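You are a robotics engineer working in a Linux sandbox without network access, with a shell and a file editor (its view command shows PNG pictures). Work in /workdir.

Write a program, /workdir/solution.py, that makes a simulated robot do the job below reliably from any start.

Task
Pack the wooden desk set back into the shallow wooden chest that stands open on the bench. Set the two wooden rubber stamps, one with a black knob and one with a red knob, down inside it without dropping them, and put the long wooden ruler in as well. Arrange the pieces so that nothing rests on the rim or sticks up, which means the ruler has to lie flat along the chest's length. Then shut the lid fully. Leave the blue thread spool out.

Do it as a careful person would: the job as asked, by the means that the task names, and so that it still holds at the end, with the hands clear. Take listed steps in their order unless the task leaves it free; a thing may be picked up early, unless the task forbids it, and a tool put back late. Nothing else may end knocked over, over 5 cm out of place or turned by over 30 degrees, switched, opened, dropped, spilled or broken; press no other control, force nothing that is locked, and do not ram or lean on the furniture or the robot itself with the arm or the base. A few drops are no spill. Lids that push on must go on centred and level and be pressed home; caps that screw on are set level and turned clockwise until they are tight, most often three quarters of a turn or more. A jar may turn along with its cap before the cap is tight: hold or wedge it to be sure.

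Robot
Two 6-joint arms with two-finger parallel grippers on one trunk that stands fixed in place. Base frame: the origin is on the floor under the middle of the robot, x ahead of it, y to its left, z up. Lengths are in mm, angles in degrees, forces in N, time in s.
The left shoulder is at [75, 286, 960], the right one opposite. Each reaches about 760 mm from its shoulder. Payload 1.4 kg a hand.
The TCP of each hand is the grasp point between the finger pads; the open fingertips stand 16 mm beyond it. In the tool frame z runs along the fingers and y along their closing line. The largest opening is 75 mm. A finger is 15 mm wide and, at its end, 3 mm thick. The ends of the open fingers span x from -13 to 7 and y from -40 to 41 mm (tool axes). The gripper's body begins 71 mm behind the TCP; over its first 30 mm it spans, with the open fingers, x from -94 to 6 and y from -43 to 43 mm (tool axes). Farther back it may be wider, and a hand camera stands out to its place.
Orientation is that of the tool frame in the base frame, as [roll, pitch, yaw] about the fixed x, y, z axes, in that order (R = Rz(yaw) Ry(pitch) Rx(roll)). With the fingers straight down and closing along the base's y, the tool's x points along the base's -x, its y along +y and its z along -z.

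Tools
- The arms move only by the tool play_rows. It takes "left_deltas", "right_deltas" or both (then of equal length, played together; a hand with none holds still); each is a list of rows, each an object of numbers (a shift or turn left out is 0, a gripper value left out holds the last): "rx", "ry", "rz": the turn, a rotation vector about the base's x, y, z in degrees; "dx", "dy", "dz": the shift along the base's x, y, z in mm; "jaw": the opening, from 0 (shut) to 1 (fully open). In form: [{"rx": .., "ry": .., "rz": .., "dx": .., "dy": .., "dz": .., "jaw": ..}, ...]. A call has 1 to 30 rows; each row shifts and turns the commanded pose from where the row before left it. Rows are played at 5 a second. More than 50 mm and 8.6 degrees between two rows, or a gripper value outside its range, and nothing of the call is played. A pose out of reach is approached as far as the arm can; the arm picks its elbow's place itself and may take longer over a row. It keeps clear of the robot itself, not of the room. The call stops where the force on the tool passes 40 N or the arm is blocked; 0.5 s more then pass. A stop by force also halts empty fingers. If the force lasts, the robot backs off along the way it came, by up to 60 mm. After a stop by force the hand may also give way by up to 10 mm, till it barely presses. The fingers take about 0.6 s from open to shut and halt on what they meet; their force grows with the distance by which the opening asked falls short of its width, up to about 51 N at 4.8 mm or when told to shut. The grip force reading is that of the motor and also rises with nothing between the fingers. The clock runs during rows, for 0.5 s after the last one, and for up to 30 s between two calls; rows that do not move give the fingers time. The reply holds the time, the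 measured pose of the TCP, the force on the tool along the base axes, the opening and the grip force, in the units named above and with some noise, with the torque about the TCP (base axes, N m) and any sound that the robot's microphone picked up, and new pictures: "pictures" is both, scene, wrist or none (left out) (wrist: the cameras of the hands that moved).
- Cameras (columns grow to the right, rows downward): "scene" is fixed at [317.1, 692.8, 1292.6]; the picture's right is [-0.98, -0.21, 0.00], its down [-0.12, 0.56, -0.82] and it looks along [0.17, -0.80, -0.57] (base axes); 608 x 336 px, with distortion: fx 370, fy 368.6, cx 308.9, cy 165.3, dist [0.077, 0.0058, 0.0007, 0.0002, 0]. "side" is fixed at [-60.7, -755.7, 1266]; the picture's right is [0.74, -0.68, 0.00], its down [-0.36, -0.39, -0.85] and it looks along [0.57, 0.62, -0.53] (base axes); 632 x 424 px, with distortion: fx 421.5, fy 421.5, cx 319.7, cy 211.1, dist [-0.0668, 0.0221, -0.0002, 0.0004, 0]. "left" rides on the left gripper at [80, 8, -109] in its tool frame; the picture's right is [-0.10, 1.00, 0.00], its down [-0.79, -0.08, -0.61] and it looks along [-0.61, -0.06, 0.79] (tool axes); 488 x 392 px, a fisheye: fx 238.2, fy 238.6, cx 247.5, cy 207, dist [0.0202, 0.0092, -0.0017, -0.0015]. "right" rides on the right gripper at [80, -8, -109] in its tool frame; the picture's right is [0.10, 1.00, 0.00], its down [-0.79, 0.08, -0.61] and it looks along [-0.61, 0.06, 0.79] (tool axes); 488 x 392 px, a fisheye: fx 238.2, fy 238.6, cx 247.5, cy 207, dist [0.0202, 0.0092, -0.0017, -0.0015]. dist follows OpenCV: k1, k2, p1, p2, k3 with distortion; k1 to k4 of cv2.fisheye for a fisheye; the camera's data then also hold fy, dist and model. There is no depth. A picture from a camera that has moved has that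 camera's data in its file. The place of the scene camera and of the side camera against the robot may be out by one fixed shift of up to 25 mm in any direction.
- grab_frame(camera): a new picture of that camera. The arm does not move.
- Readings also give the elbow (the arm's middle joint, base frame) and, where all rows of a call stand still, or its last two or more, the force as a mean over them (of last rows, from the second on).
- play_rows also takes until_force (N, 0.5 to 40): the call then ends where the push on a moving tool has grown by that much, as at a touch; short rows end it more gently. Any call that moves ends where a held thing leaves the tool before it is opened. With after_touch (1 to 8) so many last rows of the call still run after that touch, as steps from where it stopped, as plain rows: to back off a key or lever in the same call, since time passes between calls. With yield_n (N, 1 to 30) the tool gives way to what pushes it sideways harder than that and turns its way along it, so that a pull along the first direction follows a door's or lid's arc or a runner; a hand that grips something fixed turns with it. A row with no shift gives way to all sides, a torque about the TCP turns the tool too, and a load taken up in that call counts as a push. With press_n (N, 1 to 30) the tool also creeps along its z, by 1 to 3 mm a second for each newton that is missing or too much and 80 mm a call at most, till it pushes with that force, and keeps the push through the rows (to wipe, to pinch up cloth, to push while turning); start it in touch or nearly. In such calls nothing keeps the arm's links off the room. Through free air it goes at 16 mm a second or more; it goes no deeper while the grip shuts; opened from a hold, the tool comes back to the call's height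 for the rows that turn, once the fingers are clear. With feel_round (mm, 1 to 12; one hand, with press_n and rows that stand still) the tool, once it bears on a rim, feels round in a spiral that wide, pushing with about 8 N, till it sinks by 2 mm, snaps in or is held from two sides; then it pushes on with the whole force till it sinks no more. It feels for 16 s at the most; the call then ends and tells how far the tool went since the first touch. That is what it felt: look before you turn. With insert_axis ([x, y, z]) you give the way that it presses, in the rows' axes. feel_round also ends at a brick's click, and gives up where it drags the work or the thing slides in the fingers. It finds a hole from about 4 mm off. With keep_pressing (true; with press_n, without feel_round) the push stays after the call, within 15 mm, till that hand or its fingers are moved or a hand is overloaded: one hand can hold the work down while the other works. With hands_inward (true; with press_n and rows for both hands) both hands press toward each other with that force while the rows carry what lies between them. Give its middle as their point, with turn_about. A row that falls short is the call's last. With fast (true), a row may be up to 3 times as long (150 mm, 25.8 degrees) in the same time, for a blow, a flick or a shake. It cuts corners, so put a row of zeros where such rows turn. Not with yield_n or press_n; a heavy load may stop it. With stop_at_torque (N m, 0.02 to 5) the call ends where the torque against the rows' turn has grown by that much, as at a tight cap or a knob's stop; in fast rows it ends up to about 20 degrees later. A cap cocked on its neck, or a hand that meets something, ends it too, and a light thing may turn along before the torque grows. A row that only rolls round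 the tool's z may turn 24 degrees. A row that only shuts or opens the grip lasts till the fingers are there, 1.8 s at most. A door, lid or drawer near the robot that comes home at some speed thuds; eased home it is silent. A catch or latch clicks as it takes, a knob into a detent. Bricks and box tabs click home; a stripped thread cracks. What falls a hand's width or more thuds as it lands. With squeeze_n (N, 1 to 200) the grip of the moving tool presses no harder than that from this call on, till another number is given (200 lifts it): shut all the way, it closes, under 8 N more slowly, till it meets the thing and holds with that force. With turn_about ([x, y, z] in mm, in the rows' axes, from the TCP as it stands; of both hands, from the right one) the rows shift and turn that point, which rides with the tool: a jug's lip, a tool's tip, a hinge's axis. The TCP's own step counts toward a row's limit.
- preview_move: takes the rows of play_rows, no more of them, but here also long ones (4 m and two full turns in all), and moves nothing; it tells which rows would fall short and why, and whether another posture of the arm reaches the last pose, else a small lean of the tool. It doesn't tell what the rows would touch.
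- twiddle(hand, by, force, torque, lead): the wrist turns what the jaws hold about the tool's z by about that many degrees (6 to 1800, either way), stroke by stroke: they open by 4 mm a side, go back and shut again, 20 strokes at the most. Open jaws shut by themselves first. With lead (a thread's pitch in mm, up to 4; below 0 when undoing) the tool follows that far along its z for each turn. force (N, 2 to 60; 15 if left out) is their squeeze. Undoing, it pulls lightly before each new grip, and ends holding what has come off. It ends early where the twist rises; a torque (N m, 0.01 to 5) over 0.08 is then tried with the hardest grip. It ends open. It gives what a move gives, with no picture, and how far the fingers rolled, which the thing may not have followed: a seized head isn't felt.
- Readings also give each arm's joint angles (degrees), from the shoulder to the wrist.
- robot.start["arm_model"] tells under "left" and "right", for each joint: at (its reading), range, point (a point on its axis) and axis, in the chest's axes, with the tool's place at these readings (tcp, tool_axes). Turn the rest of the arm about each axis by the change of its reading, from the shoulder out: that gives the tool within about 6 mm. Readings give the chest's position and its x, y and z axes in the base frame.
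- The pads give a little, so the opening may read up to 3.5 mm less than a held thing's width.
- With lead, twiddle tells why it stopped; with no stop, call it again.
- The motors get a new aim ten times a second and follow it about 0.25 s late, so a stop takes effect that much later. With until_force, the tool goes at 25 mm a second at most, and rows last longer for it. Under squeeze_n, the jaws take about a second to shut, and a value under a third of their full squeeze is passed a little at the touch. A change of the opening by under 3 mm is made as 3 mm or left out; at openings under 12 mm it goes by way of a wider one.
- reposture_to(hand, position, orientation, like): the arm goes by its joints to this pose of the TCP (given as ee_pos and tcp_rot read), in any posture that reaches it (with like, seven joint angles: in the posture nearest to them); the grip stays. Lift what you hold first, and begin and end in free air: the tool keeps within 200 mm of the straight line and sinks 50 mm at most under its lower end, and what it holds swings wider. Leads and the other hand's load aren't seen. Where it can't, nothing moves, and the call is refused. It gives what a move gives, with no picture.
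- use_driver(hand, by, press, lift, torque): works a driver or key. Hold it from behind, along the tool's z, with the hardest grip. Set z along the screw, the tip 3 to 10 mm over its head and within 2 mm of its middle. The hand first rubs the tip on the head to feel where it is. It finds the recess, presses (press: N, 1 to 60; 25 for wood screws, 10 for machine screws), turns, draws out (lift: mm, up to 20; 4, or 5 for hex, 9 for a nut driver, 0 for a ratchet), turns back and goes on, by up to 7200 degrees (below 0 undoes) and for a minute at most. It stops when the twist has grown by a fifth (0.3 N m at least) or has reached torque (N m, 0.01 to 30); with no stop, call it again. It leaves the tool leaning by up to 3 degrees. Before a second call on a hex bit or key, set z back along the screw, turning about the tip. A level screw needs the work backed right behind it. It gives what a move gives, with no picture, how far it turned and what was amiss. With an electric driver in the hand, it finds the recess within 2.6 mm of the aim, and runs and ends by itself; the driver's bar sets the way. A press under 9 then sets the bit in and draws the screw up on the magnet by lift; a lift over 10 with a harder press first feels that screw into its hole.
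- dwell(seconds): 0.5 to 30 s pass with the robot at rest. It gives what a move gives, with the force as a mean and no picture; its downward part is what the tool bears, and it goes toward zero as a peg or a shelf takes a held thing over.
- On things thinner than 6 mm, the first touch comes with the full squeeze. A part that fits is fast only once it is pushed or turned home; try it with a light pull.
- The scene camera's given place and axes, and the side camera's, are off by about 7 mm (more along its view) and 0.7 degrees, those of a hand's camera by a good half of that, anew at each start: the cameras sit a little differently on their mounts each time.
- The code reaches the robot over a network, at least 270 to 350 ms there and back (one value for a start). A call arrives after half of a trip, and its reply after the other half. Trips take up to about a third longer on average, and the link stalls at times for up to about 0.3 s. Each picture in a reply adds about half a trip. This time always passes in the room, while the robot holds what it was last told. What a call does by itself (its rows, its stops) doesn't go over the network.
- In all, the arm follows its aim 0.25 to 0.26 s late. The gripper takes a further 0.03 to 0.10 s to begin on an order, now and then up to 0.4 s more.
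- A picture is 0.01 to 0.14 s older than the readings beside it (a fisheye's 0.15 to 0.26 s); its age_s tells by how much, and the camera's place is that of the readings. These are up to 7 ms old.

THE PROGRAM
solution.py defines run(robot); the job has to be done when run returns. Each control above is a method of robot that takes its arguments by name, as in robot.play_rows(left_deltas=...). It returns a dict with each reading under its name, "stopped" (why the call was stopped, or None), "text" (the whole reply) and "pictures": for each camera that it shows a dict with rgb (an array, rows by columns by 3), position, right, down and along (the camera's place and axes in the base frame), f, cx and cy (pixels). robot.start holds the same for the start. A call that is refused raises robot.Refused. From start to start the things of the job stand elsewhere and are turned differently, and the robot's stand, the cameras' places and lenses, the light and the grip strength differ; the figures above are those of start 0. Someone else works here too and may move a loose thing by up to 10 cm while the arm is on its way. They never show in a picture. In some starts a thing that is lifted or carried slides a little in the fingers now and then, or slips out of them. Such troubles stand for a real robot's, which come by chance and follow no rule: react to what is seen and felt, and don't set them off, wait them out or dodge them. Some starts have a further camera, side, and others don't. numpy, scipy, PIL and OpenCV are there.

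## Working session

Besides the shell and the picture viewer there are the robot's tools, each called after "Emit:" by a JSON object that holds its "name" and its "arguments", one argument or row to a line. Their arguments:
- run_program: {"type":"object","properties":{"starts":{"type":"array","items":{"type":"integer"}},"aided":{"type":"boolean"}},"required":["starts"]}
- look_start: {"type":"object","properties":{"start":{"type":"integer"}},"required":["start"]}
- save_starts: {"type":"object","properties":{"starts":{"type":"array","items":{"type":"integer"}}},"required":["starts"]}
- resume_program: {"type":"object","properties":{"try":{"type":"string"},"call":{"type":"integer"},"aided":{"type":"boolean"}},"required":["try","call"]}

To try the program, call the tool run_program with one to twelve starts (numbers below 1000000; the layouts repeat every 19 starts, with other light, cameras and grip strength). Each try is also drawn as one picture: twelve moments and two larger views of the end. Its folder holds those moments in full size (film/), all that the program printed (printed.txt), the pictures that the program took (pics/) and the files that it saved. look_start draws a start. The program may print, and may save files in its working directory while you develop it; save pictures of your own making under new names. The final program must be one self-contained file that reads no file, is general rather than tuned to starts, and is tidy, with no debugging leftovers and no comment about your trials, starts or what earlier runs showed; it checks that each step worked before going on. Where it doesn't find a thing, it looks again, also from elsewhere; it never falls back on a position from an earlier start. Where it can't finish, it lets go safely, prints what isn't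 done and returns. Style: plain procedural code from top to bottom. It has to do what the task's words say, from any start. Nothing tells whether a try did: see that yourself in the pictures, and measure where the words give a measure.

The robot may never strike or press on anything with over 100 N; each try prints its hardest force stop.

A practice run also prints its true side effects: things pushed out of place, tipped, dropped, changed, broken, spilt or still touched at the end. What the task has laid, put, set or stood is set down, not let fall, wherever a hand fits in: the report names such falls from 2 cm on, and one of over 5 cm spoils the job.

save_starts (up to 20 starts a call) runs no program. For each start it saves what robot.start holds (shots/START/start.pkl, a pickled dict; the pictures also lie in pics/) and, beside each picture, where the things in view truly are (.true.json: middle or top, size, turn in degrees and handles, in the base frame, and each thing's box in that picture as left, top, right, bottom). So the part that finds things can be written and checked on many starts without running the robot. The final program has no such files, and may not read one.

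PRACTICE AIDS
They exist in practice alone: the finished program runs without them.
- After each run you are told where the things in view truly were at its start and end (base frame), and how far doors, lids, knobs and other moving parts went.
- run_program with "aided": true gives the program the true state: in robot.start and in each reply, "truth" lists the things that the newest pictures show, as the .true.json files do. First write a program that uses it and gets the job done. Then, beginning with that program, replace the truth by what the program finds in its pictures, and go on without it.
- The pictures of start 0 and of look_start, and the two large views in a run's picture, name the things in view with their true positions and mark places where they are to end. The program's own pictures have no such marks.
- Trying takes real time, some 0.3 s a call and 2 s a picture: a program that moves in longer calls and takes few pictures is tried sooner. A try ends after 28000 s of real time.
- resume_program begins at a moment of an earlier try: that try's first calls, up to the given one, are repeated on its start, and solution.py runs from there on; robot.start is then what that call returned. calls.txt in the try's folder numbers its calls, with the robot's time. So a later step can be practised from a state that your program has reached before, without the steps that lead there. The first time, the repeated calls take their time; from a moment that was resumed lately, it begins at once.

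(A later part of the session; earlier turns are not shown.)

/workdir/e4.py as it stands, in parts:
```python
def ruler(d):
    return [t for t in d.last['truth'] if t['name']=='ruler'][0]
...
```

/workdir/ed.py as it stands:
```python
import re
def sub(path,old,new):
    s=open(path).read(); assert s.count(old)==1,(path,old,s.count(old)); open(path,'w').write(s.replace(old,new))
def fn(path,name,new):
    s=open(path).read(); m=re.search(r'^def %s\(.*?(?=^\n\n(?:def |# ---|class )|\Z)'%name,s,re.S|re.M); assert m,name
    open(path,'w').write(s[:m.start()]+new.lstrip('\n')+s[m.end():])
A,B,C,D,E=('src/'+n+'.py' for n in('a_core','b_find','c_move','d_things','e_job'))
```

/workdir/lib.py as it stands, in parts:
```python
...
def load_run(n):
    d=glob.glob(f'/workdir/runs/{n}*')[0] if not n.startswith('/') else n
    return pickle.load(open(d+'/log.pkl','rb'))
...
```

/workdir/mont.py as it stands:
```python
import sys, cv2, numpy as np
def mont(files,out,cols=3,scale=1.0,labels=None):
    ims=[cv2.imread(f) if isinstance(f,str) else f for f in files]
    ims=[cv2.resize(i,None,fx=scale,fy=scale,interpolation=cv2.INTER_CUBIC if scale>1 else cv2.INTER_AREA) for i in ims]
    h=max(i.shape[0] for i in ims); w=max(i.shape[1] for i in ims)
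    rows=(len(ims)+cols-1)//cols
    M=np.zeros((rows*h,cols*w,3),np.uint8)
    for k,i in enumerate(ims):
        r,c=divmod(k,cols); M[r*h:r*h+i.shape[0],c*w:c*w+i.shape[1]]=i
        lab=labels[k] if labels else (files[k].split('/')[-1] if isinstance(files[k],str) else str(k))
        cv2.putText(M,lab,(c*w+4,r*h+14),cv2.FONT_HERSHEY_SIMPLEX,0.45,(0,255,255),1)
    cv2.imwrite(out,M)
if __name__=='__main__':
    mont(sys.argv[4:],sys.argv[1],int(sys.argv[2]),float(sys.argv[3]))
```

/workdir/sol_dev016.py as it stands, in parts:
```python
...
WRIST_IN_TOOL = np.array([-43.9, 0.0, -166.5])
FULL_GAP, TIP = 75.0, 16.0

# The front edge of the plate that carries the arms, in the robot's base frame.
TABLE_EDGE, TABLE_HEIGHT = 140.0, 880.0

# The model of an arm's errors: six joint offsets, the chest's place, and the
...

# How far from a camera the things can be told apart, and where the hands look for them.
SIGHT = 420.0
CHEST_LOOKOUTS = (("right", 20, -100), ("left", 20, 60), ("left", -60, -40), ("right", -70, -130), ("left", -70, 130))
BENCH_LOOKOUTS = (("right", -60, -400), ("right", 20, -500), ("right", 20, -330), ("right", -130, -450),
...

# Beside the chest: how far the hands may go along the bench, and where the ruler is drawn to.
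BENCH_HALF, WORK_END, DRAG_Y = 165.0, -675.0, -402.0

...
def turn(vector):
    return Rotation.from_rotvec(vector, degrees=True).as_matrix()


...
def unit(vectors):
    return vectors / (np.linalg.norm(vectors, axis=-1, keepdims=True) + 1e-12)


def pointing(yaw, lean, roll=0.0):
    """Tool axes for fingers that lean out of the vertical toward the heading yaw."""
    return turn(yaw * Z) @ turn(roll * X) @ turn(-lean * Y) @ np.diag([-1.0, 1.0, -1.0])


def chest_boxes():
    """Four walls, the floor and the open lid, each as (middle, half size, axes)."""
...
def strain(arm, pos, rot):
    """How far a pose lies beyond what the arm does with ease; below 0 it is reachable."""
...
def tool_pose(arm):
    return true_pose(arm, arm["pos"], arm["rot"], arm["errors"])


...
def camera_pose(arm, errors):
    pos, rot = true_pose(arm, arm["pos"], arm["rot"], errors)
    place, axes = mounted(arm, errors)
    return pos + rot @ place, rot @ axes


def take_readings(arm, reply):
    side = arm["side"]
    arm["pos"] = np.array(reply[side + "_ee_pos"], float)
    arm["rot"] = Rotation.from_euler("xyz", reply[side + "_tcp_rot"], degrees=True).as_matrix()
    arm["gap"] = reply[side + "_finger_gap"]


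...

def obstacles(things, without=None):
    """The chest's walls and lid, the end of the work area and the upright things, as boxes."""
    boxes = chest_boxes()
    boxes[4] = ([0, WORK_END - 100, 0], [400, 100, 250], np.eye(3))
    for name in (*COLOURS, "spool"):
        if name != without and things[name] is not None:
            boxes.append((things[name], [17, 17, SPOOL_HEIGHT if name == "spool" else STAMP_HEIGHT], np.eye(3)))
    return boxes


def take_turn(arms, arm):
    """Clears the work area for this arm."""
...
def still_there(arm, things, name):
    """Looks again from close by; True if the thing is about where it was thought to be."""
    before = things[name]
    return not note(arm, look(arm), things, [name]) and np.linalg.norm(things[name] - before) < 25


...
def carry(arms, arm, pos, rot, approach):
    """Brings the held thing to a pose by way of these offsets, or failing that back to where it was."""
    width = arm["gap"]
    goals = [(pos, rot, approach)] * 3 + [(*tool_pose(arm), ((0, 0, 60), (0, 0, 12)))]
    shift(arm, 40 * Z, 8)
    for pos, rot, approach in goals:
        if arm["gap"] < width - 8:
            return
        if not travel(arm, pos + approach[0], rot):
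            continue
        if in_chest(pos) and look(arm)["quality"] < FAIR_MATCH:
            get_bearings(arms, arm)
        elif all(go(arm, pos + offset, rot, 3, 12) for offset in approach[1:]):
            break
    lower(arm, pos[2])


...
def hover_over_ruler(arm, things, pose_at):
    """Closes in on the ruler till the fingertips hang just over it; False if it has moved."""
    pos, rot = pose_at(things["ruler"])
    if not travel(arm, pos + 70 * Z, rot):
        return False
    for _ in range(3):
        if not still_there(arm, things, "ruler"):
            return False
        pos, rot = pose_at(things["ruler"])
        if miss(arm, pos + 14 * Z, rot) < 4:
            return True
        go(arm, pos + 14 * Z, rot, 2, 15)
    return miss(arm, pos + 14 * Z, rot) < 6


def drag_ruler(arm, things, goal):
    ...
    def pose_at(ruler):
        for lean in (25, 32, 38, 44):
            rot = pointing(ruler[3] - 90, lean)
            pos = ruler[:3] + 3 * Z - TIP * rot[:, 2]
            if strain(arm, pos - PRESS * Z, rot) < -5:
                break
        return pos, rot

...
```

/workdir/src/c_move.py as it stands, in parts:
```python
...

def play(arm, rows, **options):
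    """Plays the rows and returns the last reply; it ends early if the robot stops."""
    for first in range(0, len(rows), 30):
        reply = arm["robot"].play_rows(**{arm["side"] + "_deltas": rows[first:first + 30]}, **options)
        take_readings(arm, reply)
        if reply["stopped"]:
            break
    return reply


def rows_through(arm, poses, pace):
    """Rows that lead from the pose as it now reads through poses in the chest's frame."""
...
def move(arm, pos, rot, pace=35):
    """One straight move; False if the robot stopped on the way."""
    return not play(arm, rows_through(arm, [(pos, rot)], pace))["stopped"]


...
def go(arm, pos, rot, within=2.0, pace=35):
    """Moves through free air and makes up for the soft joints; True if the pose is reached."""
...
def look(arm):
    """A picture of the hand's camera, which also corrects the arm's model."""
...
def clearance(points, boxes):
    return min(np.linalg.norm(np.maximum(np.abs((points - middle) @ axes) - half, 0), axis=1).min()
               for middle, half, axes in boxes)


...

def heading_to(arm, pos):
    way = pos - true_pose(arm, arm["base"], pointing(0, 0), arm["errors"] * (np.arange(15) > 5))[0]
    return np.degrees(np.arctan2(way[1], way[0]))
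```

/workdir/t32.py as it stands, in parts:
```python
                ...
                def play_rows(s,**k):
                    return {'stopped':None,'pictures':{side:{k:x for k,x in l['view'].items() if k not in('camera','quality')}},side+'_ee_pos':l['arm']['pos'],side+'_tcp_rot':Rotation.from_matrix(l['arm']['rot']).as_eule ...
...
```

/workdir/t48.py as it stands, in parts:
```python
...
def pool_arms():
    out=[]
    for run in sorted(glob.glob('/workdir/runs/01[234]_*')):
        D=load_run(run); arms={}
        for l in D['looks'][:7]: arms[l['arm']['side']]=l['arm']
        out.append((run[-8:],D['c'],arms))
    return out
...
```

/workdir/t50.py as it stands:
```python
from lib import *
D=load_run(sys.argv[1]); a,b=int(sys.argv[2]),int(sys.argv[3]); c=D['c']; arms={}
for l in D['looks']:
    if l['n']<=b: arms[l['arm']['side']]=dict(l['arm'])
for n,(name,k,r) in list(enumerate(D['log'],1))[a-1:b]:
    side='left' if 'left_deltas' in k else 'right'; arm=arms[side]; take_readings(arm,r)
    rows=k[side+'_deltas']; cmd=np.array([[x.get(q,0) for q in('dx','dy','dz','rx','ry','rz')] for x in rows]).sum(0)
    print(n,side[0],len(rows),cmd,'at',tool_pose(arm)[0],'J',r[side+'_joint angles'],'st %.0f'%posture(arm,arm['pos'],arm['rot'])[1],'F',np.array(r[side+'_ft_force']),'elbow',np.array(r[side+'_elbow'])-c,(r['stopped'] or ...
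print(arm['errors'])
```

View /workdir/v/m.png

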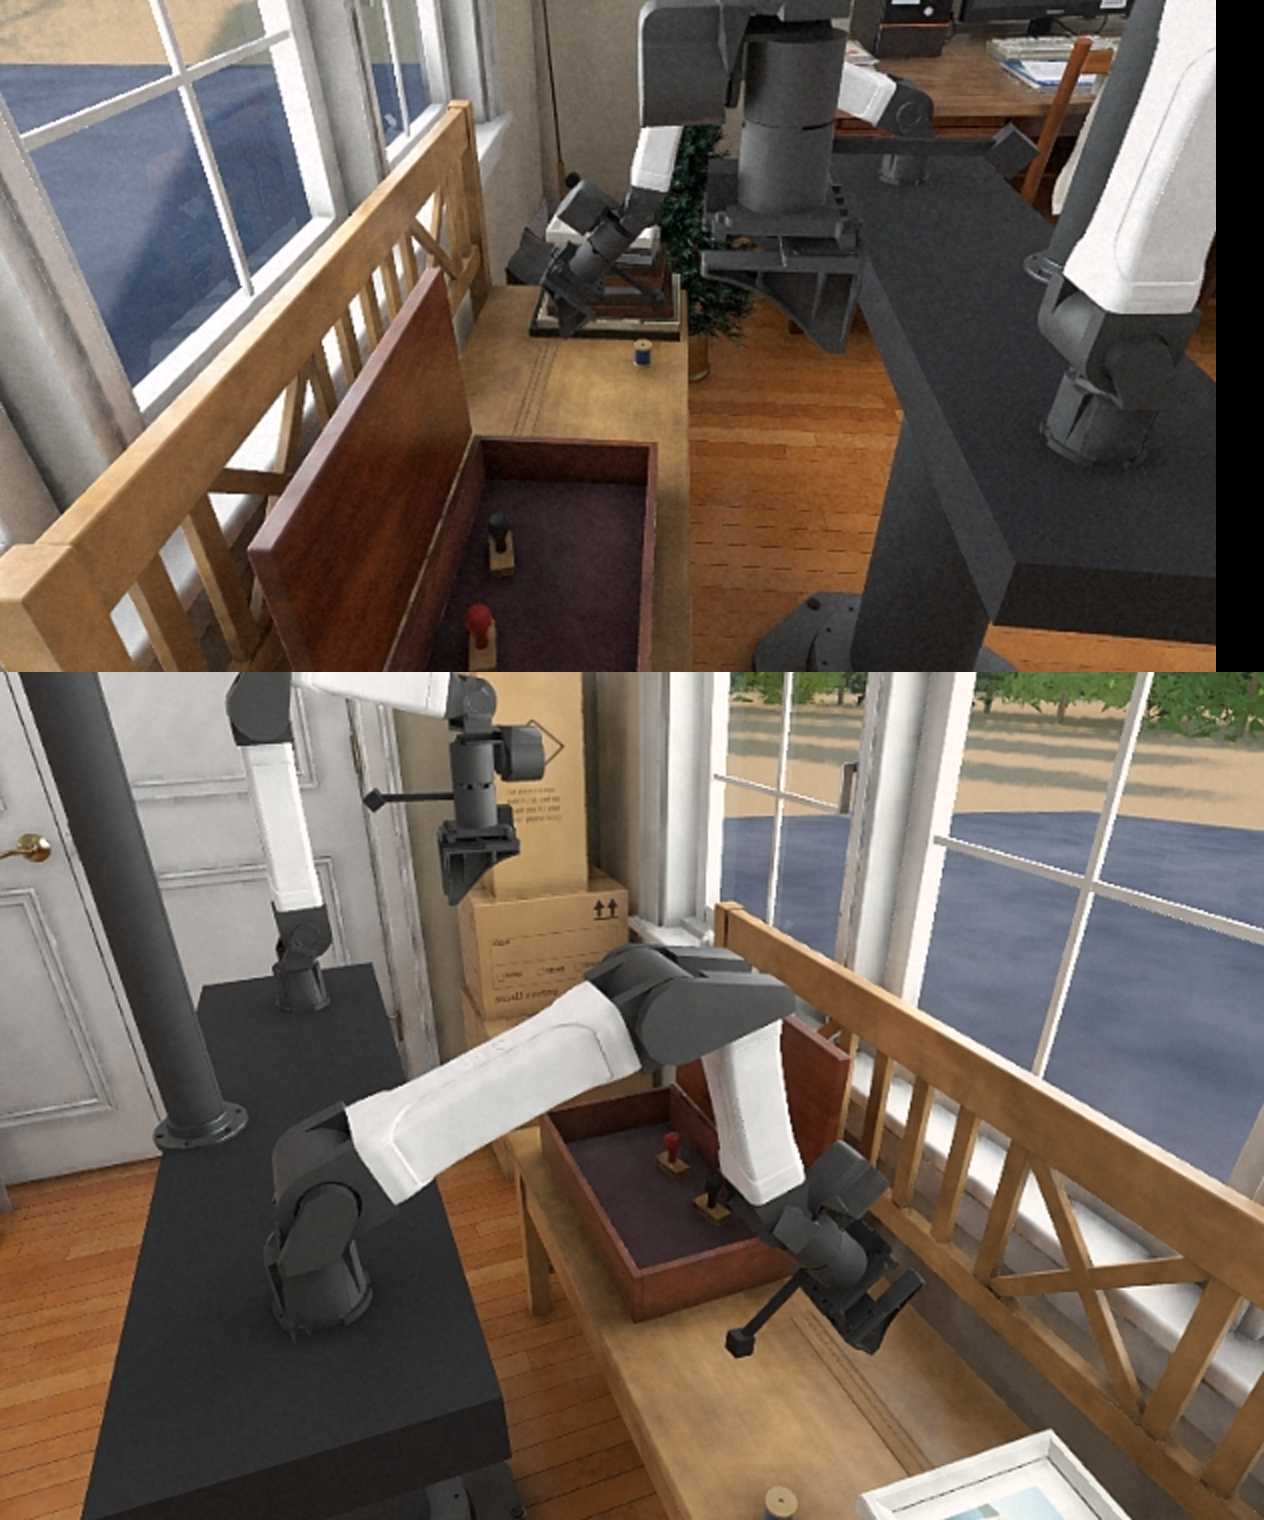

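```bash
cd /workdir && grep -n -B8 -A6 "TILT" runs/016_start121/trace.txt | head -60 | cut -c1-200; for r in runs/016_*; do grep -h "lower " $r/trace.txt | sed "s/^/${r: -3} /" | cut -c1-120; done
```

```text
68-[49 88.0]     go [-100.6 -449.6   58.4] True calls 0 err [ 0.  -1.1  2.7] [-0.  -0.1  0. ]
69-[51 91.8] pick_stamp right  red R -> True at [-101.1 -451.5   60.7] gap 27.5
70-[54 98.6]     go [  55. -160.  175.] True calls 1 err [ 1.6 -1.9  9. ] [ 0.4 -0.4  0.3]
71-[55 100.2]     go [  55.  -160.   105.8] True calls 1 err [-2.6 -1.6 -2.2] [-0.4  0.5 -0.1]
72-[56 101.2]   look#15 right [  52.3 -161.7  103.6] q 0.61 inn [-0.1 -0.1  0. ] gap 27.5 bl(56,-74,12 y-65 t0) re(51,-163,43 y-84 t1) ru(0,-425,0 y-90 t0) lid 92.0
73-[61 106.9]     go [  55.  -160.    87.8] True calls 5 err [ 0.7 -0.1  0.7] [ 0.3 -0.3  0.2]
74-[62 108.5] lower right 75.8 -> None at [  63.2 -155.5   86.5] gap 27.5
75-[62 108.5] carry  right [  55.  -160.    75.8] R ((0,0,30),(0,0,12)) -> None 
76:[63 110.5] TILT red 41
77-[65 113.4]   look#16 right [  61.2 -156.6  163.6] q 0.67 inn [-0.5  0.6 -0.2] gap 55.8 bl(56,-74,12 y-65 t0) re(91,-152,11 y-83 t41) ru(0,-425,0 y-90 t0) lid 92.0
78-[65 113.4] find_stamp right 0.34/0.51 red [  55.  -160.    13.5] -> [  80.8 -153.    13.7] 
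79-[65 113.4] plan_ruler right  -> ([  -1.  -433.8    0.    90. ],(60,10),-40,5) at [  61.2 -156.6  163.6] gap 55.8
80-[68 120.6]     go [  -1.  -496.6  175. ] True calls 1 err [ 4.   2.  10.3] [ 0.2 -0.5 -0.3]
81-[69 122.5]     go [  -1.  -496.6   85.8] True calls 1 err [-1.   1.2  0.8] [ 0.3  0.3 -0. ]
82-[70 123.6]   look#17 right [  -0.6 -495.7   87.1] q 0.00 inn [ 1.4 -0.3  0.5] gap 55.8 bl(56,-74,12 y-65 t0) re(91,-152,11 y-83 t41) ru(0,-425,0 y-90 t0) lid 92.0
106 [42 78.8] lower left 71.9 -> None at [ 57.5 -70.   70.5] gap 26.8
106 [71 127.1] lower right 76.2 -> None at [ -58.2 -134.3   74.2] gap 27.8
106 [97 171.2] lower left 73.8 -> None at [57.6 70.8 75. ] gap 28.1
106 [155 278.8] lower right 37.6 -> None at [ -24.4 -157.6   45.4] gap 33.0
108 [34 63.7] lower right 74.4 -> None at [  58.4 -157.8   75.1] gap 27.7
108 [56 102.2] lower right 74.2 -> None at [ -59.3 -134.5   76.5] gap 27.9
108 [82 146.7] lower left 74.3 -> None at [58.3 69.3 74.6] gap 27.9
108 [130 234.2] lower right 37.1 -> None at [ -31.  -116.5   40.8] gap 33.0
117 [35 66.7] lower right 74.6 -> None at [  57.6 -158.8   74.4] gap 27.5
117 [57 105.0] lower right 73.4 -> None at [ -56.3 -133.2   75.4] gap 27.7
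117 [105 183.2] lower left 73.9 -> None at [68.2 65.4 90.8] gap 27.7
117 [144 260.2] lower right 38.0 -> None at [ -21.5 -116.3   37.8] gap 32.9
118 [35 64.7] lower right 74.7 -> None at [ 56.3 -68.4  74.4] gap 27.6
118 [56 102.0] lower right 73.9 -> None at [  57.7 -155.4   73.3] gap 28.0
118 [80 144.7] lower right 32.3 -> None at [ -45.6 -116.    31.4] gap 33.2
119 [33 61.1] lower right 73.0 -> None at [ 58.1 -68.4  76.3] gap 27.9
119 [58 103.8] lower right 72.7 -> None at [  54.6 -160.9   72.1] gap 27.9
119 [115 211.5] lower right 32.4 -> None at [-46.  -94.8  30.9] gap 33.0
120 [33 63.9] lower right 71.3 -> None at [ 55.4 -68.7  72.6] gap 27.7
120 [56 105.2] lower right 73.9 -> None at [54.5 71.2 73.2] gap 27.7
120 [112 213.0] lower right 32.4 -> None at [-45.9 -94.3  30.3] gap 33.1
121 [36 66.6] lower right 72.8 -> None at [ 59.  -67.1  74.9] gap 26.9
121 [62 108.5] lower right 75.8 -> None at [  63.2 -155.5   86.5] gap 27.5
121 [88 154.8] lower right 33.7 -> None at [ -38.6 -113.5   32.5] gap 33.0
122 [41 73.8] lower right 75.6 -> None at [  63.5 -155.5   92.2] gap 27.8
122 [64 114.6] lower right 72.7 -> None at [ -41.9 -108.3   73.7] gap 27.8
122 [92 162.7] lower left 72.9 -> None at [58.6 69.1 72.2] gap 27.6
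122 [126 235.2] lower right 33.4 -> None at [ -43.4 -137.4   31.4] gap 32.9
123 [35 67.6] lower right 74.3 -> None at [  55.9 -159.3   72.5] gap 27.7
123 [58 107.7] lower right 73.6 -> None at [ -44.  -109.3   71.8] gap 27.7
123 [91 159.9] lower left 72.5 -> None at [59.8 68.9 71.9] gap 28.1
123 [130 236.4] lower right 33.4 -> None at [ -35.1 -132.6   42.5] gap 32.8
124 [39 71.7] lower right 72.6 -> None at [ -50.3 -129.    84.5] gap 28.1
124 [66 118.8] lower left 71.7 -> None at [62.2 70.5 73.1] gap 28.1
124 [90 162.5] lower right 77.1 -> None at [ -59.5 -134.3   77.1] gap 28.1
124 [118 210.0] lower left 73.1 -> None at [ 56.8 160.9  74.3] gap 27.7
125 [46 80.7] lower left 71.1 -> None at [ 58.2 -71.6  72.1] gap 27.8
125 [71 124.2] lower right 75.5 -> None at [ -59.4 -134.2   76. ] gap 28.1
125 [93 163.0] lower left 73.6 -> None at [57.1 71.  73.9] gap 28.1
126 [40 70.4] lower right 73.0 -> None at [  56.2 -158.7   73.6] gap 28.1
126 [62 110.8] lower right 73.8 -> None at [ 55.3 -70.   72.2] gap 27.4
126 [118 211.4] lower right 32.3 -> None at [ -47.2 -116.3   29.9] gap 32.8
```

```bash
cd /workdir && for a in "121 55 63" "122 35 42" "117 97 106" "124 33 40" "123 124 131" "106 149 156"; do set -- $a; echo == $1; python3 t50.py 016_start$1 $2 $3 | head -n -1 | sed 's/elbow.*//' | cut -c1-170; done
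```

```text
== 121
55 r 4 [ -1.8   1.9 -78.4  -0.4   0.4  -0.3] at [  52.2 -161.7  103.6] J [26.4, 88.4, 0.0, 59.1, 8.9, 102.4, 35.6] st 476 F [-5.5 -3.6  4.5] 
56 r 1 [0. 0. 0. 0. 0. 0.] at [  52.3 -161.7  103.6] J [26.4, 88.4, 0.0, 59.1, 8.9, 102.4, 35.6] st 476 F [-4.8 -4.2  3.6] 
57 r 2 [  2.7   1.7 -15.7   0.4  -0.5   0.1] at [  58.5 -158.    88.6] J [26.5, 92.8, 0.0, 53.4, 9.5, 102.4, 35.6] st 486 F [-1.3 -2.2  2.5] 
58 r 1 [-3.5 -1.9 -0.8  0.1  0.1  0.1] at [  53.8 -160.2   84.1] J [26.4, 92.8, 0.0, 54.7, 8.5, 102.4, 35.6] st 484 F [ 0.9  1.  -0.3] 
59 r 1 [ 1.2  0.2  3.7  0.2 -0.1  0.2] at [  51.  -161.8   82. ] J [26.4, 92.7, 0.0, 55.4, 8.2, 102.3, 35.6] st 482 F [ 3.9  1.3 -3.4] 
60 r 1 [ 4.   1.8  5.8  0.2 -0.4  0.1] at [  50.5 -162.2   82.3] J [26.4, 92.7, 0.0, 55.4, 8.4, 102.3, 35.6] st 482 F [ 3.   1.5 -4.9] 
61 r 1 [ 4.5  2.2  5.6  0.4 -0.6  0.1] at [  55.7 -160.1   88.5] J [26.3, 91.8, 0.0, 55.9, 7.7, 102.0, 35.3] st 481 F [ 3.5  1.7 -3.7] 
62 r 4 [ -0.   -0.  -14.7  -0.   -0.   -0. ] at [  63.2 -155.5   86.5] J [26.4, 93.5, 0.0, 52.6, 8.2, 102.0, 35.3] st 487 F [-6.9 -3.1  4.6] 
63 r 4 [0 0 0 0 0 0] at [  63.6 -155.6   86.7] J [26.3, 93.5, 0.0, 52.6, 8.2, 102.0, 35.3] st 487 F [-4.5 -2.1  2.7] 
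== 122
35 r 2 [  3.9   1.4 -14.2   0.1  -0.4  -0.2] at [  58.7 -158.1   88.9] J [25.4, 96.0, 0.0, 48.6, -2.3, 100.6, 16.7] st 493 F [-8.7 -5.5  5.2] 
36 r 1 [-3.7 -1.9 -1.5 -0.3  0.4 -0. ] at [  52.8 -161.8   83.5] J [25.3, 96.1, 0.0, 49.5, -2.4, 100.6, 16.7] st 491 F [-7.5 -3.2  4.5] 
37 r 1 [ 2.2  1.8  4.2  0.3 -0.4  0.1] at [  53.5 -162.2   83.8] J [25.2, 96.1, 0.0, 49.5, -2.5, 100.5, 16.7] st 491 F [-2.3 -0.8  0.5] 
38 r 1 [ 1.5  2.2  3.8  0.1 -0.3  0. ] at [  53.8 -161.    84.2] J [25.3, 96.0, 0.0, 49.6, -2.8, 100.6, 16.7] st 491 F [ 5.5  3.7 -6.2] 
39 r 1 [ 1.2  1.   3.4  0.  -0.1 -0. ] at [  53.8 -160.6   84.6] J [25.3, 96.0, 0.0, 49.6, -2.8, 100.5, 16.7] st 491 F [ 6.2  3.1 -6.4] 
40 r 1 [ 1.2  0.6  3.   0.  -0.  -0. ] at [  52.1 -160.8   85. ] J [25.4, 95.7, 0.0, 49.9, -2.4, 100.5, 16.7] st 491 F [ 1.7 -0.3 -3.1] 
41 r 3 [  0.    0.  -11.4  -0.    0.   -0. ] at [  63.5 -155.5   92.2] J [25.4, 96.3, 0.0, 47.4, -2.2, 100.5, 16.7] st 494 F [-12.1  -5.7   8.1] 
42 r 4 [0 0 0 0 0 0] at [  64.4 -155.8   92.6] J [25.4, 96.5, 0.0, 46.8, -1.7, 101.1, 16.9] st 495 F [-4.4 -1.8  4.3] 
== 117
97 l 1 [ -4.1   4.2 -16.3   0.5   1.6  -0.1] at [ 51.8  69.7 171.2] J [17.2, 75.9, 0.0, 67.2, 6.3, 93.6, 3.9] st 461 F [-10.3   2.6   4.7] 
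98 l 4 [  4.4  -0.3 -67.   -0.3  -0.7   0.1] at [ 53.3  69.9 104.8] J [17.1, 88.8, 0.0, 56.9, 3.4, 93.4, 3.9] st 480 F [-11.9   3.3   5.7] 
99 l 1 [0. 0. 0. 0. 0. 0.] at [ 53.9  69.9 105.7] J [17.1, 88.8, 0.0, 56.8, 3.4, 93.4, 3.9] st 480 F [-5.7  0.9  3.8] 
100 l 2 [  1.4  -0.  -19.8   0.   -0.3   0.1] at [58.1 68.7 85.5] J [17.1, 94.0, 0.0, 50.6, 3.8, 93.4, 3.9] st 489 F [ 1.9 -0.2 -1.1] 
101 l 1 [-3.   1.4  0.2  0.2  0.3  0. ] at [52.1 70.7 79.9] J [17.1, 94.1, 0.0, 51.8, 3.1, 93.4, 3.9] st 488 F [ 2.7 -1.  -2. ] 
102 l 1 [ 2.8 -0.7  6.   0.  -0.3  0. ] at [50.6 71.3 79.8] J [17.1, 94.0, 0.0, 51.9, 3.4, 93.4, 3.9] st 488 F [ 7.6 -2.9 -7.7] 
103 l 1 [ 4.3 -1.4  6.2 -0.1 -0.7  0.1] at [50.8 71.3 81.2] J [17.1, 93.7, 0.0, 52.2, 3.5, 93.4, 3.9] st 487 F [-0.2 -1.1 -1.5] 
104 l 1 [ 4.1 -1.4  4.8 -0.1 -0.7  0.1] at [53.3 70.6 84.2] J [17.1, 93.4, 0.0, 52.1, 3.5, 93.6, 4.0] st 487 F [ 3.5  0.1 -4.2] 
105 l 4 [  0.2  -0.1 -12.3  -0.    0.    0. ] at [68.2 65.4 90.8] J [17.2, 94.3, 0.0, 48.8, 3.6, 93.6, 4.0] st 492 F [-7.9  2.8  5.9] 
106 l 4 [0 0 0 0 0 0] at [69.  66.5 91.3] J [17.2, 94.3, 0.0, 48.8, 3.6, 93.8, 3.9] st 492 F [-4.9  0.9  3.3] 
== 124
33 r 2 [  3.4   2.4 -18.6   0.3  -0.6  -0.1] at [ -57.3 -132.1   86.1] J [43.7, 93.8, 0.0, 54.4, 1.1, 108.6, 29.5] st 484 F [ 3.3  1.  -1.4] 
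34 r 1 [-2.7 -2.9 -1.6 -0.4  0.2  0.1] at [ -57.1 -132.9   85.5] J [43.7, 93.8, 0.0, 54.4, 1.0, 108.9, 29.5] st 484 F [ 1.   1.9 -0.3] 
35 r 1 [-2.9 -2.1 -1.  -0.1  0.3  0.2] at [ -62.  -137.    80.7] J [43.7, 93.8, 0.0, 55.8, 0.3, 108.9, 29.4] st 482 F [ 1.   1.  -1.6] 
36 r 1 [ 2.   2.   3.8  0.3 -0.1  0.1] at [ -63.3 -136.6   80.4] J [43.8, 93.8, 0.0, 55.8, 0.4, 108.9, 29.4] st 481 F [-2.3 -2.6  2.5] 
37 r 1 [ 3.3  1.6  4.1  0.4 -0.2  0. ] at [ -63.9 -138.1   80.3] J [43.8, 93.7, 0.0, 55.8, 0.9, 108.8, 29.4] st 481 F [ 2.8  4.3 -6.4] 
38 r 1 [ 3.9  3.1  4.3  0.6 -0.5  0. ] at [ -61.5 -137.7   81.1] J [43.6, 93.7, 0.0, 55.9, 0.4, 108.7, 29.4] st 481 F [ 3.7  3.8 -5.4] 
39 r 3 [ -0.   -0.  -10.6  -0.    0.   -0. ] at [ -50.3 -129.    84.5] J [43.4, 95.2, 0.0, 52.1, 0.7, 108.7, 29.3] st 487 F [-5.5 -4.7  5.7] 
40 r 4 [0 0 0 0 0 0] at [ -50.5 -128.5   84.9] J [43.5, 95.2, 0.0, 52.1, 0.6, 108.7, 29.3] st 487 F [-0.8  0.   0.2] 
== 123
124 r 5 [  0.9 -25.  -44.5  -0.1  -0.2   0.2] at [ -44.4 -136.3   49.4] J [31.8, 95.5, 0.0, 54.7, 12.3, 78.9, -58.4] st 483 F [-5.3 -3.3  3.5] 
125 r 1 [-0.9 -3.2 -1.9  0.3 -0.1  0.1] at [ -46.2 -139.5   44.2] J [31.5, 95.8, 0.0, 55.9, 10.6, 78.7, -59.0] st 482 F [ 2.6  2.3 -0.8] 
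126 r 1 [ 0.9  0.1  3.2  0.1  0.2 -0.2] at [ -46.2 -140.7   44.3] J [31.4, 95.7, 0.0, 56.0, 10.8, 78.6, -58.9] st 482 F [ 1.2  2.4 -1.8] 
127 r 1 [ 0.9  1.3  3.2  0.2  0.  -0.1] at [ -48.9 -141.8   42.3] J [31.3, 95.7, 0.0, 56.5, 10.4, 78.2, -58.9] st 481 F [ 3.5  2.4 -5.2] 
128 r 1 [ 3.5  2.4  5.2 -0.2 -0.4 -0.1] at [ -50.5 -142.7   44. ] J [31.4, 95.5, 0.0, 56.5, 11.3, 78.4, -58.9] st 481 F [ 5.   3.6 -6.7] 
129 r 1 [ 5.1  3.2  3.8  0.4 -0.8 -0.2] at [ -44.5 -138.8   49.2] J [31.4, 95.0, 0.0, 56.1, 11.1, 78.3, -58.7] st 481 F [ 4.6  2.3 -7.2] 
130 r 5 [ -0.   -0.  -17.8   0.    0.   -0. ] at [ -35.1 -132.6   42.5] J [31.4, 97.8, 0.0, 51.7, 11.0, 78.3, -58.6] st 488 F [-6.2 -3.7  4.2] 
131 r 3 [0 0 0 0 0 0] at [ -33.1 -131.1   43.9] J [31.4, 98.0, 0.0, 50.6, 11.9, 78.4, -58.7] st 490 F [-2.  -2.2  2.8] 
== 106
149 r 1 [0. 0. 0. 0. 0. 0.] at [ -32.1 -138.5  144.6] J [40.0, 87.5, 0.0, 58.9, 2.7, 89.5, -57.0] st 476 F [-3.6 -4.2  4.4] 
150 r 4 [  1.2   1.9 -47.4   0.8  -0.6   0.1] at [ -28.  -134.2  101.2] J [40.1, 98.3, 0.0, 47.3, 1.7, 89.3, -56.9] st 494 F [ 2.9  2.  -0.8] 
151 r 1 [-3.4 -2.8 -3.3 -0.4  0.7  0.2] at [ -31.  -136.3   98. ] J [40.1, 98.3, 0.0, 48.0, 1.3, 89.4, -56.9] st 493 F [-8.3 -7.9  7. ] 
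152 r 5 [ -0.7 -25.  -46.6  -0.    0.6   0.1] at [ -33.2 -160.2   49.7] J [38.1, 108.2, 0.0, 38.4, 2.6, 88.2, -58.2] st 504 F [-3.3 -2.1  4.6] 
153 r 1 [ 2.1 -1.5  1.3  0.7 -0.8  0.3] at [ -32.5 -164.4   48.7] J [37.6, 107.2, 0.0, 41.9, -1.0, 87.6, -58.8] st 501 F [-2.7 -1.2  2.5] 
154 r 1 [ 1.3  2.3  2.9 -0.2 -0.   0. ] at [ -29.9 -162.6   49.8] J [37.6, 107.8, 0.0, 40.2, -0.1, 87.7, -58.7] st 502 F [-5.5 -3.7  5. ] 
155 r 4 [ -0.   -0.  -14.1   0.   -0.    0. ] at [ -24.4 -157.6   45.4] J [37.7, 111.8, 0.0, 32.6, 2.6, 87.7, -58.7] st 509 F [ 3.2  1.8 -0.8] 
156 r 3 [0 0 0 0 0 0] at [ -28.6 -159.7   40.6] J [37.8, 111.9, 0.0, 33.9, 1.5, 87.6, -58.9] st 508 F [-1.2 -1.1  2.7] 
```

```bash
cd /workdir && grep -n -A14 "^def lower(" src_old_014/e_job.py; cat > t54.py <<'EOF'
from lib import *
# at each release of a stamp / ruler: estimated height of hand, true foot height before and after opening
for run in sorted(glob.glob('/workdir/runs/%s_*'%sys.argv[1])):
    D=load_run(run); c=D['c']; log=D['log']; s=run[-3:]
    for n in range(2,len(log)):
        name,k,r=log[n]; side='left' if 'left_deltas' in k else 'right'
        if 'squeeze_n' not in k: continue
        rows=k[side+'_deltas']; p=log[n-1][2]; g0=p[side+'_finger_gap']
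        if not(24<g0<36 and rows[-1]['jaw']*75>g0+5): continue
        nm='ruler' if g0>30.5 else 'rubber stamp'; pos=np.array(p[side+'_ee_pos'])
        def get(r):
            th=sorted([e for e in r.get('truth',[]) if e['name']==nm],key=lambda e:np.linalg.norm(np.array(e['centre'])-pos))
            return '(%d,%d f%d t%d)'%(*(np.array(th[0]['centre'])-c)[:2],th[0]['foot_top_z'][0]-455,th[0]['tilt']) if th else '-'
        s+='  '+nm[:5][-3:]+get(p)+'>'+get(r)
    print(s)
EOF
python3 t54.py 014; python3 t54.py 016
```

```text
108:def lower(arm, height):
109-    """Lets the hand down to a height, or till what it holds stands on something."""
110-    for _ in range(4):
111-        above = tool_pose(arm)[0][2] - height
112-        if above < 1.5 or not shift(arm, -(above + 4) * Z, 4) or tool_pose(arm)[0][2] - height > above - 1:
113-            return
114-
115-
116-def carry(arms, arm, pos, rot, approach):
117-    """Brings the held thing to a pose by way of these offsets, or failing that back to where it was."""
118-    goals = [(pos, rot, approach)] * 3 + [(*tool_pose(arm), ((0, 0, 60), (0, 0, 12)))]
119-    shift(arm, 40 * Z, 8)
120-    for pos, rot, approach in goals:
121-        if play(arm, [{"dx": 0.0}]) and arm["gap"] < 10:
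122-            return
105  bbe(-42,-134 f12 t7)>(-46,-136 f12 t0)  bbe(60,67 f12 t5)>(57,66 f12 t0)  bbe(-46,-139 f12 t0)>(-46,-139 f12 t0)  bbe(55,159 f12 t0)>(54,159 f12 t0)  ler(-21,-45 f13 t26)>(-18,-45 f12 t0)
106
107  bbe(55,-71 f12 t2)>(55,-73 f12 t0)  bbe(51,-160 f12 t2)>(52,-162 f12 t0)  ler(-57,-46 f12 t0)>(-56,-46 f12 t0)
108  bbe(-43,-137 f12 t12)>(-51,-140 f12 t0)  bbe(61,66 f12 t1)>(61,66 f12 t0)  bbe(-46,-139 f12 t2)>(-48,-138 f12 t0)  bbe(61,158 f12 t1)>(60,157 f12 t0)
109  bbe(-47,-137 f12 t7)>(-51,-139 f12 t0)  bbe(55,69 f12 t1)>(56,70 f12 t0)  bbe(-46,-139 f12 t7)>(-51,-140 f12 t0)  bbe(52,156 f12 t2)>(52,155 f12 t0)  ler(-24,-47 f13 t21)>(-21,-47 f12 t0)
110  bbe(60,-72 f12 t1)>(60,-72 f12 t0)  bbe(56,-158 f12 t4)>(59,-159 f12 t0)  ler(-55,-48 f12 t1)>(-55,-48 f12 t0)
111  bbe(61,-70 f12 t6)>(57,-70 f12 t0)  bbe(57,-163 f12 t3)>(58,-164 f12 t0)  ler(-55,-50 f12 t0)>(-54,-50 f12 t0)
112  bbe(-39,-137 f11 t15)>(-46,-143 f12 t0)  bbe(68,68 f12 t0)>(67,68 f12 t0)  bbe(-45,-139 f12 t1)>(-46,-139 f12 t0)  bbe(60,-73 f12 t0)>(60,-73 f12 t0)  ler(-32,-49 f12 t21)>(-29,-49 f12 t0)
113  bbe(63,-160 f12 t7)>(58,-161 f12 t0)  bbe(-49,-141 f12 t2)>(-50,-141 f12 t0)  bbe(56,67 f12 t0)>(56,67 f12 t0)  ler(-36,-50 f12 t16)>(-32,-50 f12 t0)
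114  bbe(59,-160 f12 t1)>(59,-160 f12 t0)  bbe(-50,-140 f12 t0)>(-50,-140 f12 t0)  bbe(59,66 f12 t1)>(60,67 f12 t0)  ler(-19,-47 f13 t31)>(-13,-46 f12 t0)
115  bbe(-49,-138 f12 t1)>(-49,-138 f12 t0)  bbe(64,70 f12 t1)>(64,69 f12 t0)  bbe(-51,-141 f12 t1)>(-51,-142 f12 t0)  bbe(60,-68 f12 t1)>(62,-69 f12 t0)  ler(-39,-49 f12 t15)>(-38,-49 f12 t0)
116  bbe(-41,-138 f12 t10)>(-46,-140 f12 t0)  bbe(59,68 f12 t0)>(59,68 f12 t0)  bbe(-47,-138 f12 t1)>(-47,-138 f12 t0)  bbe(58,158 f12 t3)>(57,156 f12 t0)  ler(-21,-48 f12 t26)>(-17,-48 f12 t0)
106  bbe(51,-66 f15 t1)>(52,-66 f12 t0)  bbe(-58,-136 f12 t1)>(-58,-136 f12 t0)  bbe(60,69 f12 t0)>(60,69 f12 t0)  ler(-20,-55 f27 t31)>(-22,-58 f12 t0)
108  bbe(58,-160 f12 t0)>(58,-161 f12 t0)  bbe(-62,-137 f12 t2)>(-64,-137 f12 t0)  bbe(58,69 f12 t3)>(59,70 f12 t0)  ler(-27,-51 f17 t21)>(-26,-51 f12 t0)
117  bbe(54,-161 f12 t1)>(53,-161 f12 t0)  bbe(-57,-134 f12 t3)>(-58,-135 f12 t0)  bbe(69,65 f30 t4)>(72,67 f12 t0)  ler(-16,-50 f12 t26)>(-10,-49 f12 t0)
118  bbe(54,-73 f12 t1)>(54,-73 f12 t0)  bbe(56,-157 f12 t1)>(57,-158 f12 t0)  ler(-47,-50 f13 t1)>(-47,-49 f12 t0)
119  bbe(57,-72 f12 t5)>(54,-73 f12 t0)  bbe(55,-159 f12 t0)>(55,-159 f12 t0)  ler(-44,-47 f12 t1)>(-44,-47 f12 t0)
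120  bbe(55,-72 f12 t1)>(54,-72 f12 t0)  bbe(54,67 f13 t2)>(54,66 f12 t0)  ler(-47,-41 f13 t1)>(-47,-41 f12 t0)
121  bbe(55,-73 f15 t2)>(56,-74 f12 t0)  bbe(63,-156 f27 t1)>(91,-152 f11 t41)  ler(-38,-45 f12 t6)>(-37,-45 f12 t0)
122  bbe(62,-157 f29 t1)>(61,-157 f12 t0)  bbe(-44,-109 f12 t1)>(-44,-109 f12 t0)  bbe(59,67 f12 t1)>(59,66 f12 t0)  ler(-44,-49 f12 t6)>(-44,-49 f12 t0)
123  bbe(50,-161 f12 t1)>(49,-161 f12 t0)  bbe(-45,-111 f14 t0)>(-45,-112 f12 t0)  bbe(63,65 f12 t0)>(63,65 f12 t0)  ler(-35,-48 f23 t7)>(-35,-48 f12 t0)
124  bbe(-50,-128 f20 t2)>(-49,-127 f12 t0)  bbe(62,69 f12 t1)>(62,69 f12 t0)  bbe(-60,-136 f12 t1)>(-61,-136 f12 t0)  bbe(58,159 f12 t1)>(58,159 f12 t0)
125  bbe(63,-71 f14 t3)>(66,-71 f12 t0)  bbe(-57,-136 f12 t0)>(-57,-135 f12 t0)  bbe(59,69 f12 t0)>(59,69 f12 t0)
126  bbe(57,-156 f12 t0)>(57,-156 f12 t0)  bbe(55,-73 f14 t1)>(54,-74 f12 t0)  ler(-44,-42 f12 t1)>(-44,-42 f12 t0)
```

```bash
cd /workdir && cp -r src src_old_016 && python3 - <<'EOF'
from ed import *
sub(A,'''FULL_GAP, TIP = 75.0, 16.0
''','''FULL_GAP, TIP = 75.0, 16.0

# A motor's housing stands out from the wrist, away from the shoulder, however the tool is rolled.
MOTOR_OFFSET, MOTOR_RADIUS = 60.0, 38.0
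''')
sub(A,'''# How far from a camera the things can be told apart, and where the hands look for them.
SIGHT = 420.0
CHEST_LOOKOUTS = (("right", 20, -100), ("left", 20, 60),''','''# How far from a camera the things can be told apart, from how low it sees a ruler, and where the hands look.
SIGHT, LOWEST_VIEW = 420.0, 75.0
CHEST_LOOKOUTS = (("right", 12, -100), ("left", 12, 60),''')
sub(A,'''# Beside the chest: how far the hands may go along the bench, and where the ruler is drawn to.
BENCH_HALF, WORK_END, DRAG_Y = 165.0, -675.0, -402.0''','''# Beside the chest: half the seat's depth, the backrest, the end of the free bench, and where the ruler is drawn to.
BENCH_HALF, BACKREST, WORK_END, DRAG_Y = 165.0, 200.0, -675.0, -402.0''')
fn(C,'play','''
def play(arm, rows, **options):
    """Plays the rows and returns the last reply; if the robot stops, the rest is left out and the arm settles."""
    for first in range(0, len(rows), 30):
        reply = arm["robot"].play_rows(**{arm["side"] + "_deltas": rows[first:first + 30]}, **options)
        take_readings(arm, reply)
        if reply["stopped"]:
            take_readings(arm, arm["robot"].play_rows(**{arm["side"] + "_deltas": [{"dx": 0.0}] * 4}))
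            break
    return reply
''')
fn(C,'risk','''
def heading_to(arm, pos):
    way = pos - arm["base"] - arm["errors"][6:9]
    return np.degrees(np.arctan2(way[1], way[0]))


def risk(arm, pos, rot, hand, boxes, allowance=0.0):
    """Grows as the hand's room or the arm's reach to spare at a pose runs out; infinite without either."""
    wrist = pos + rot @ WRIST_IN_TOOL
    motor = wrist + MOTOR_OFFSET * unit(np.cross(rot[:, 2], turn(heading_to(arm, wrist) * Z) @ -Y))
    room = OVERSTRETCH - strain(arm, pos, rot) - allowance
    if room > 1:
        room = min(room, clearance(pos + hand @ rot.T, boxes), clearance(motor[None], boxes) - MOTOR_RADIUS, 25)
    return 100 / room if room > 1 else np.inf
''')
s=open(C).read(); i=s.rindex('\n\ndef heading_to'); open(C,'w').write(s[:i])
fn(E,'obstacles','''
def obstacles(things, without=None):
    """The chest's walls and lid, the bounds of the free bench and the upright things, as boxes."""
    boxes = chest_boxes()
    boxes[4] = ([0, WORK_END - 100, 0], [400, 100, 250], np.eye(3))
    boxes.append(([BACKREST + 50, 0, 0], [50, 1000, 450], np.eye(3)))
    for name in (*COLOURS, "spool"):
        if name != without and things[name] is not None:
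            boxes.append((things[name], [17, 17, SPOOL_HEIGHT if name == "spool" else STAMP_HEIGHT], np.eye(3)))
    return boxes
''')
fn(E,'lower','''
def lower(arm, pos, rot):
    """Lets the load down to a pose, against the joints' friction, till it is there or stands just above."""
    above = np.inf
    for _ in range(5):
        arrived = move(arm, pos - 2 * Z, rot, 4)
        before, above = above, tool_pose(arm)[0][2] - pos[2]
        if not arrived or above < 2.5 or before - 1.5 < above < 9:
            return
''')
sub(E,'''        elif all(go(arm, pos + offset, rot, 3, 12) for offset in approach[1:]):
            break
    lower(arm, pos[2])''','''        elif all(go(arm, pos + offset, rot, 4.5, 12) for offset in approach[1:]):
            break
    lower(arm, pos, rot)''')
sub(E,'''        if not still_there(arm, things, "ruler"):
            return False
        pos, rot = pose_at''','''        if camera_pose(arm, arm["errors"])[0][2] > LOWEST_VIEW and not still_there(arm, things, "ruler"):
            return False
        pos, rot = pose_at''')
sub(E,'''        for lean in (25, 32, 38, 44):
            rot = pointing(ruler[3] - 90, lean)
            pos = ruler[:3] + 3 * Z - TIP * rot[:, 2]
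''','''        for lean, nearer in ((25, 0), (32, 0), (38, 0), (44, 0), (44, 7)):
            rot = pointing(ruler[3] - 90, lean)
            pos = ruler[:3] + [-nearer, 0, 3] - TIP * rot[:, 2]
''')
EOF
tail -22 src/c_move.py; python3 - <<'EOF'
import sys; sys.argv=['x']
from lib import *
D=load_run('016_start119'); arm=dict(D['looks'][15]['arm']); pos,rot=tool_pose(arm)
wrist = pos + rot @ WRIST_IN_TOOL
print(wrist, unit(np.cross(rot[:, 2], turn(heading_to(arm, wrist) * Z) @ -Y))*100, unit(np.cross(rot[:, 2], turn(heading_to(arm, wrist) * Z) @ Y))*100)
EOF
```

```text
                             for part in map(np.array, (*hand_outline(gap), wrist, camera))])
    return points[np.unique(np.rint(points / 5), axis=0, return_index=True)[1]]


def clearance(points, boxes):
    return min(np.linalg.norm(np.maximum(np.abs((points - middle) @ axes) - half, 0), axis=1).min()
               for middle, half, axes in boxes)


def heading_to(arm, pos):
    way = pos - arm["base"] - arm["errors"][6:9]
    return np.degrees(np.arctan2(way[1], way[0]))


def risk(arm, pos, rot, hand, boxes, allowance=0.0):
    """Grows as the hand's room or the arm's reach to spare at a pose runs out; infinite without either."""
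    wrist = pos + rot @ WRIST_IN_TOOL
    motor = wrist + MOTOR_OFFSET * unit(np.cross(rot[:, 2], turn(heading_to(arm, wrist) * Z) @ -Y))
    room = OVERSTRETCH - strain(arm, pos, rot) - allowance
    if room > 1:
        room = min(room, clearance(pos + hand @ rot.T, boxes), clearance(motor[None], boxes) - MOTOR_RADIUS, 25)
    return 100 / room if room > 1 else np.inf
[  53.4 -174.8  272.7] [-92.  -34.9 -17.9] [92.  34.9 17.9]
```

```bash
cd /workdir && sed -i 's/turn(heading_to(arm, wrist) \* Z) @ -Y/turn(heading_to(arm, wrist) * Z) @ Y/' src/c_move.py && sed -i 's#runs/01\[234\]_#runs/01[2346]_#' t48.py && time python3 t48.py
```

```text
[-6.6, -6.6, -6.5, -3.6, -2.7, -1.6, -1.5, -1.2, -1.1, -1.0, -0.8, -0.7, -0.7, -0.6, -0.4, -0.3, -0.1, 0.0, 0.2, 0.2, 0.2, 0.2, 0.9, 1.1, 2.4, 2.5, 2.5, 2.9, 3.5, 3.5, 3.7, 4.8, 5.3, 5.6]
106 540,185 j4 -6.6/1.9 bL(55,-70)l42[19,25] rR(-60,-135)l42[25,17] rL(55,70)l28[25,25] drag(-40,h82) (100, 25) x-24 r30 [10,4] 4s
106 540,185 j4 -6.6/1.8 bL(55,-70)l42[19,25] rR(-60,-135)l42[25,17] rL(55,70)l28[25,25] drag(-40,h82) (100, 25) x-24 r30 [10,4] 4s
125 540,185 j4 -6.5/1.5 bL(55,-70)l42[18,25] rR(-60,-135)l42[25,17] rL(55,70)l28[25,25] drag(-40,h82) (100, 25) x-20 r30 [10,5] 4s
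116 540,185 j4 -0.8/-0.5 bL(55,-70)l42[10,25] rR(-60,-135)l35[25,25] rL(55,70)l28[25,23] drag(-50,h90) (100, 20) x-20 r25 [19,13] 4s
123 540,185 j4 5.6/-2.2 bR(-60,-135)l28[25,25] bL(55,70)l35[25,25] rR(-60,-135)l28[25,25] rL(55,160)l35[25,22] drag(-20,h90) (100, 20) x-24 r20 [20,20] 5s
106 540,85 j4 -6.6/1.9 bR(-45,-110)l35[25,25] bL(55,160)l28[24,22] rR(-45,-110)l35[25,25] rL(55,70)l35[25,25] drag(-60,h90) (60, 10) x-20 r30 [11,8] 4s
106 540,85 j4 -6.6/1.8 bR(-45,-110)l35[25,25] bL(55,70)l35[25,25] rR(-45,-110)l35[25,25] rL(55,160)l28[24,22] drag(-60,h90) (60, 10) x-20 r30 [11,8] 4s
125 540,85 j4 -6.5/1.5 bR(-60,-135)l28[25,24] bL(55,70)l35[25,25] rR(-60,-135)l28[25,24] rL(55,160)l35[25,22] drag(-60,h90) (60, 10) x-20 r30 [12,9] 5s
116 540,85 j4 -0.8/-0.5 bR(55,-160)l42[25,14] rR(-45,-70)l28[25,25] rL(55,70)l35[25,25] drag(-50,h90) (60, 10) x-28 r20 [25,17] 4s
123 540,85 j4 5.6/-2.2 bR(55,-160)l35[25,17] rR(-45,-110)l20[25,25] rL(55,70)l35[25,23] drag(-40,h90) (80, 15) x-44 r5 [25,22] 4s
106 490,85 j4 -6.6/1.9 bR(55,-160)l35[25,15] rR(-45,-110)l20[25,25] rL(55,70)l28[25,25] drag(-40,h90) (80, 15) x-48 r5 [25,19] 4s
106 490,85 j4 -6.6/1.8 bR(55,-160)l35[25,15] rR(-45,-110)l20[25,25] rL(55,70)l28[25,25] drag(-40,h90) (80, 15) x-48 r5 [25,19] 4s
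125 490,85 j4 -6.5/1.5 bR(55,-160)l35[25,15] rR(-45,-110)l20[25,25] rL(55,70)l28[25,25] drag(-40,h90) (80, 15) x-48 r5 [25,19] 4s
116 490,85 j4 -0.8/-0.5 bR(55,-70)l42[25,25] rR(55,-160)l28[25,19] (60, 10) x-44 r5 [21,23] 3s
123 490,85 j4 5.6/-2.2 bR(55,-70)l35[25,25] rR(55,-160)l28[25,22] (60, 10) x-48 r0 [25,25] 3s
106 440,85 j4 -6.6/1.9 bR(55,-70)l42[25,25] rR(55,-160)l28[25,22] (80, 15) x-48 r0 [25,23] 3s
106 440,85 j4 -6.6/1.8 bR(55,-70)l42[25,25] rR(55,-160)l28[25,22] (60, 10) x-52 r0 [25,22] 3s
125 440,85 j4 -6.5/1.5 bR(55,-70)l42[25,25] rR(55,-160)l28[25,22] (60, 10) x-52 r0 [25,22] 3s
116 440,85 j4 -0.8/-0.5 bR(55,-70)l35[25,25] rR(55,-160)l28[25,22] (60, 10) x-48 r0 [25,25] 3s
123 440,85 j4 5.6/-2.2 bR(55,-70)l28[25,25] rR(55,-160)l28[25,22] (40, 5) x-48 r0 [25,25] 3s
106 440,-15 j4 -6.6/1.9 bR(55,-70)l28[25,25] rR(55,-160)l28[25,22] (40, 5) x-48 r0 [19,25] 3s
106 440,-15 j4 -6.6/1.8 bR(55,-70)l28[25,25] rR(55,-160)l28[25,22] (40, 5) x-48 r0 [19,25] 3s
125 440,-15 j4 -6.5/1.5 bR(55,-70)l28[25,25] rR(55,-160)l28[25,22] (40, 5) x-48 r0 [18,25] 3s
116 440,-15 j4 -0.8/-0.5 bR(55,-70)l28[25,25] rR(55,70)l35[25,25] (40, 5) x-48 r0 [16,25] 3s
123 440,-15 j4 5.6/-2.2 bR(55,-70)l28[25,25] rR(55,70)l35[25,25] drag(20,h82) (40, 5) x-48 r0 [25,25] 4s
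real	0m48.273s
user	1m33.911s
sys	0m0.251s
```

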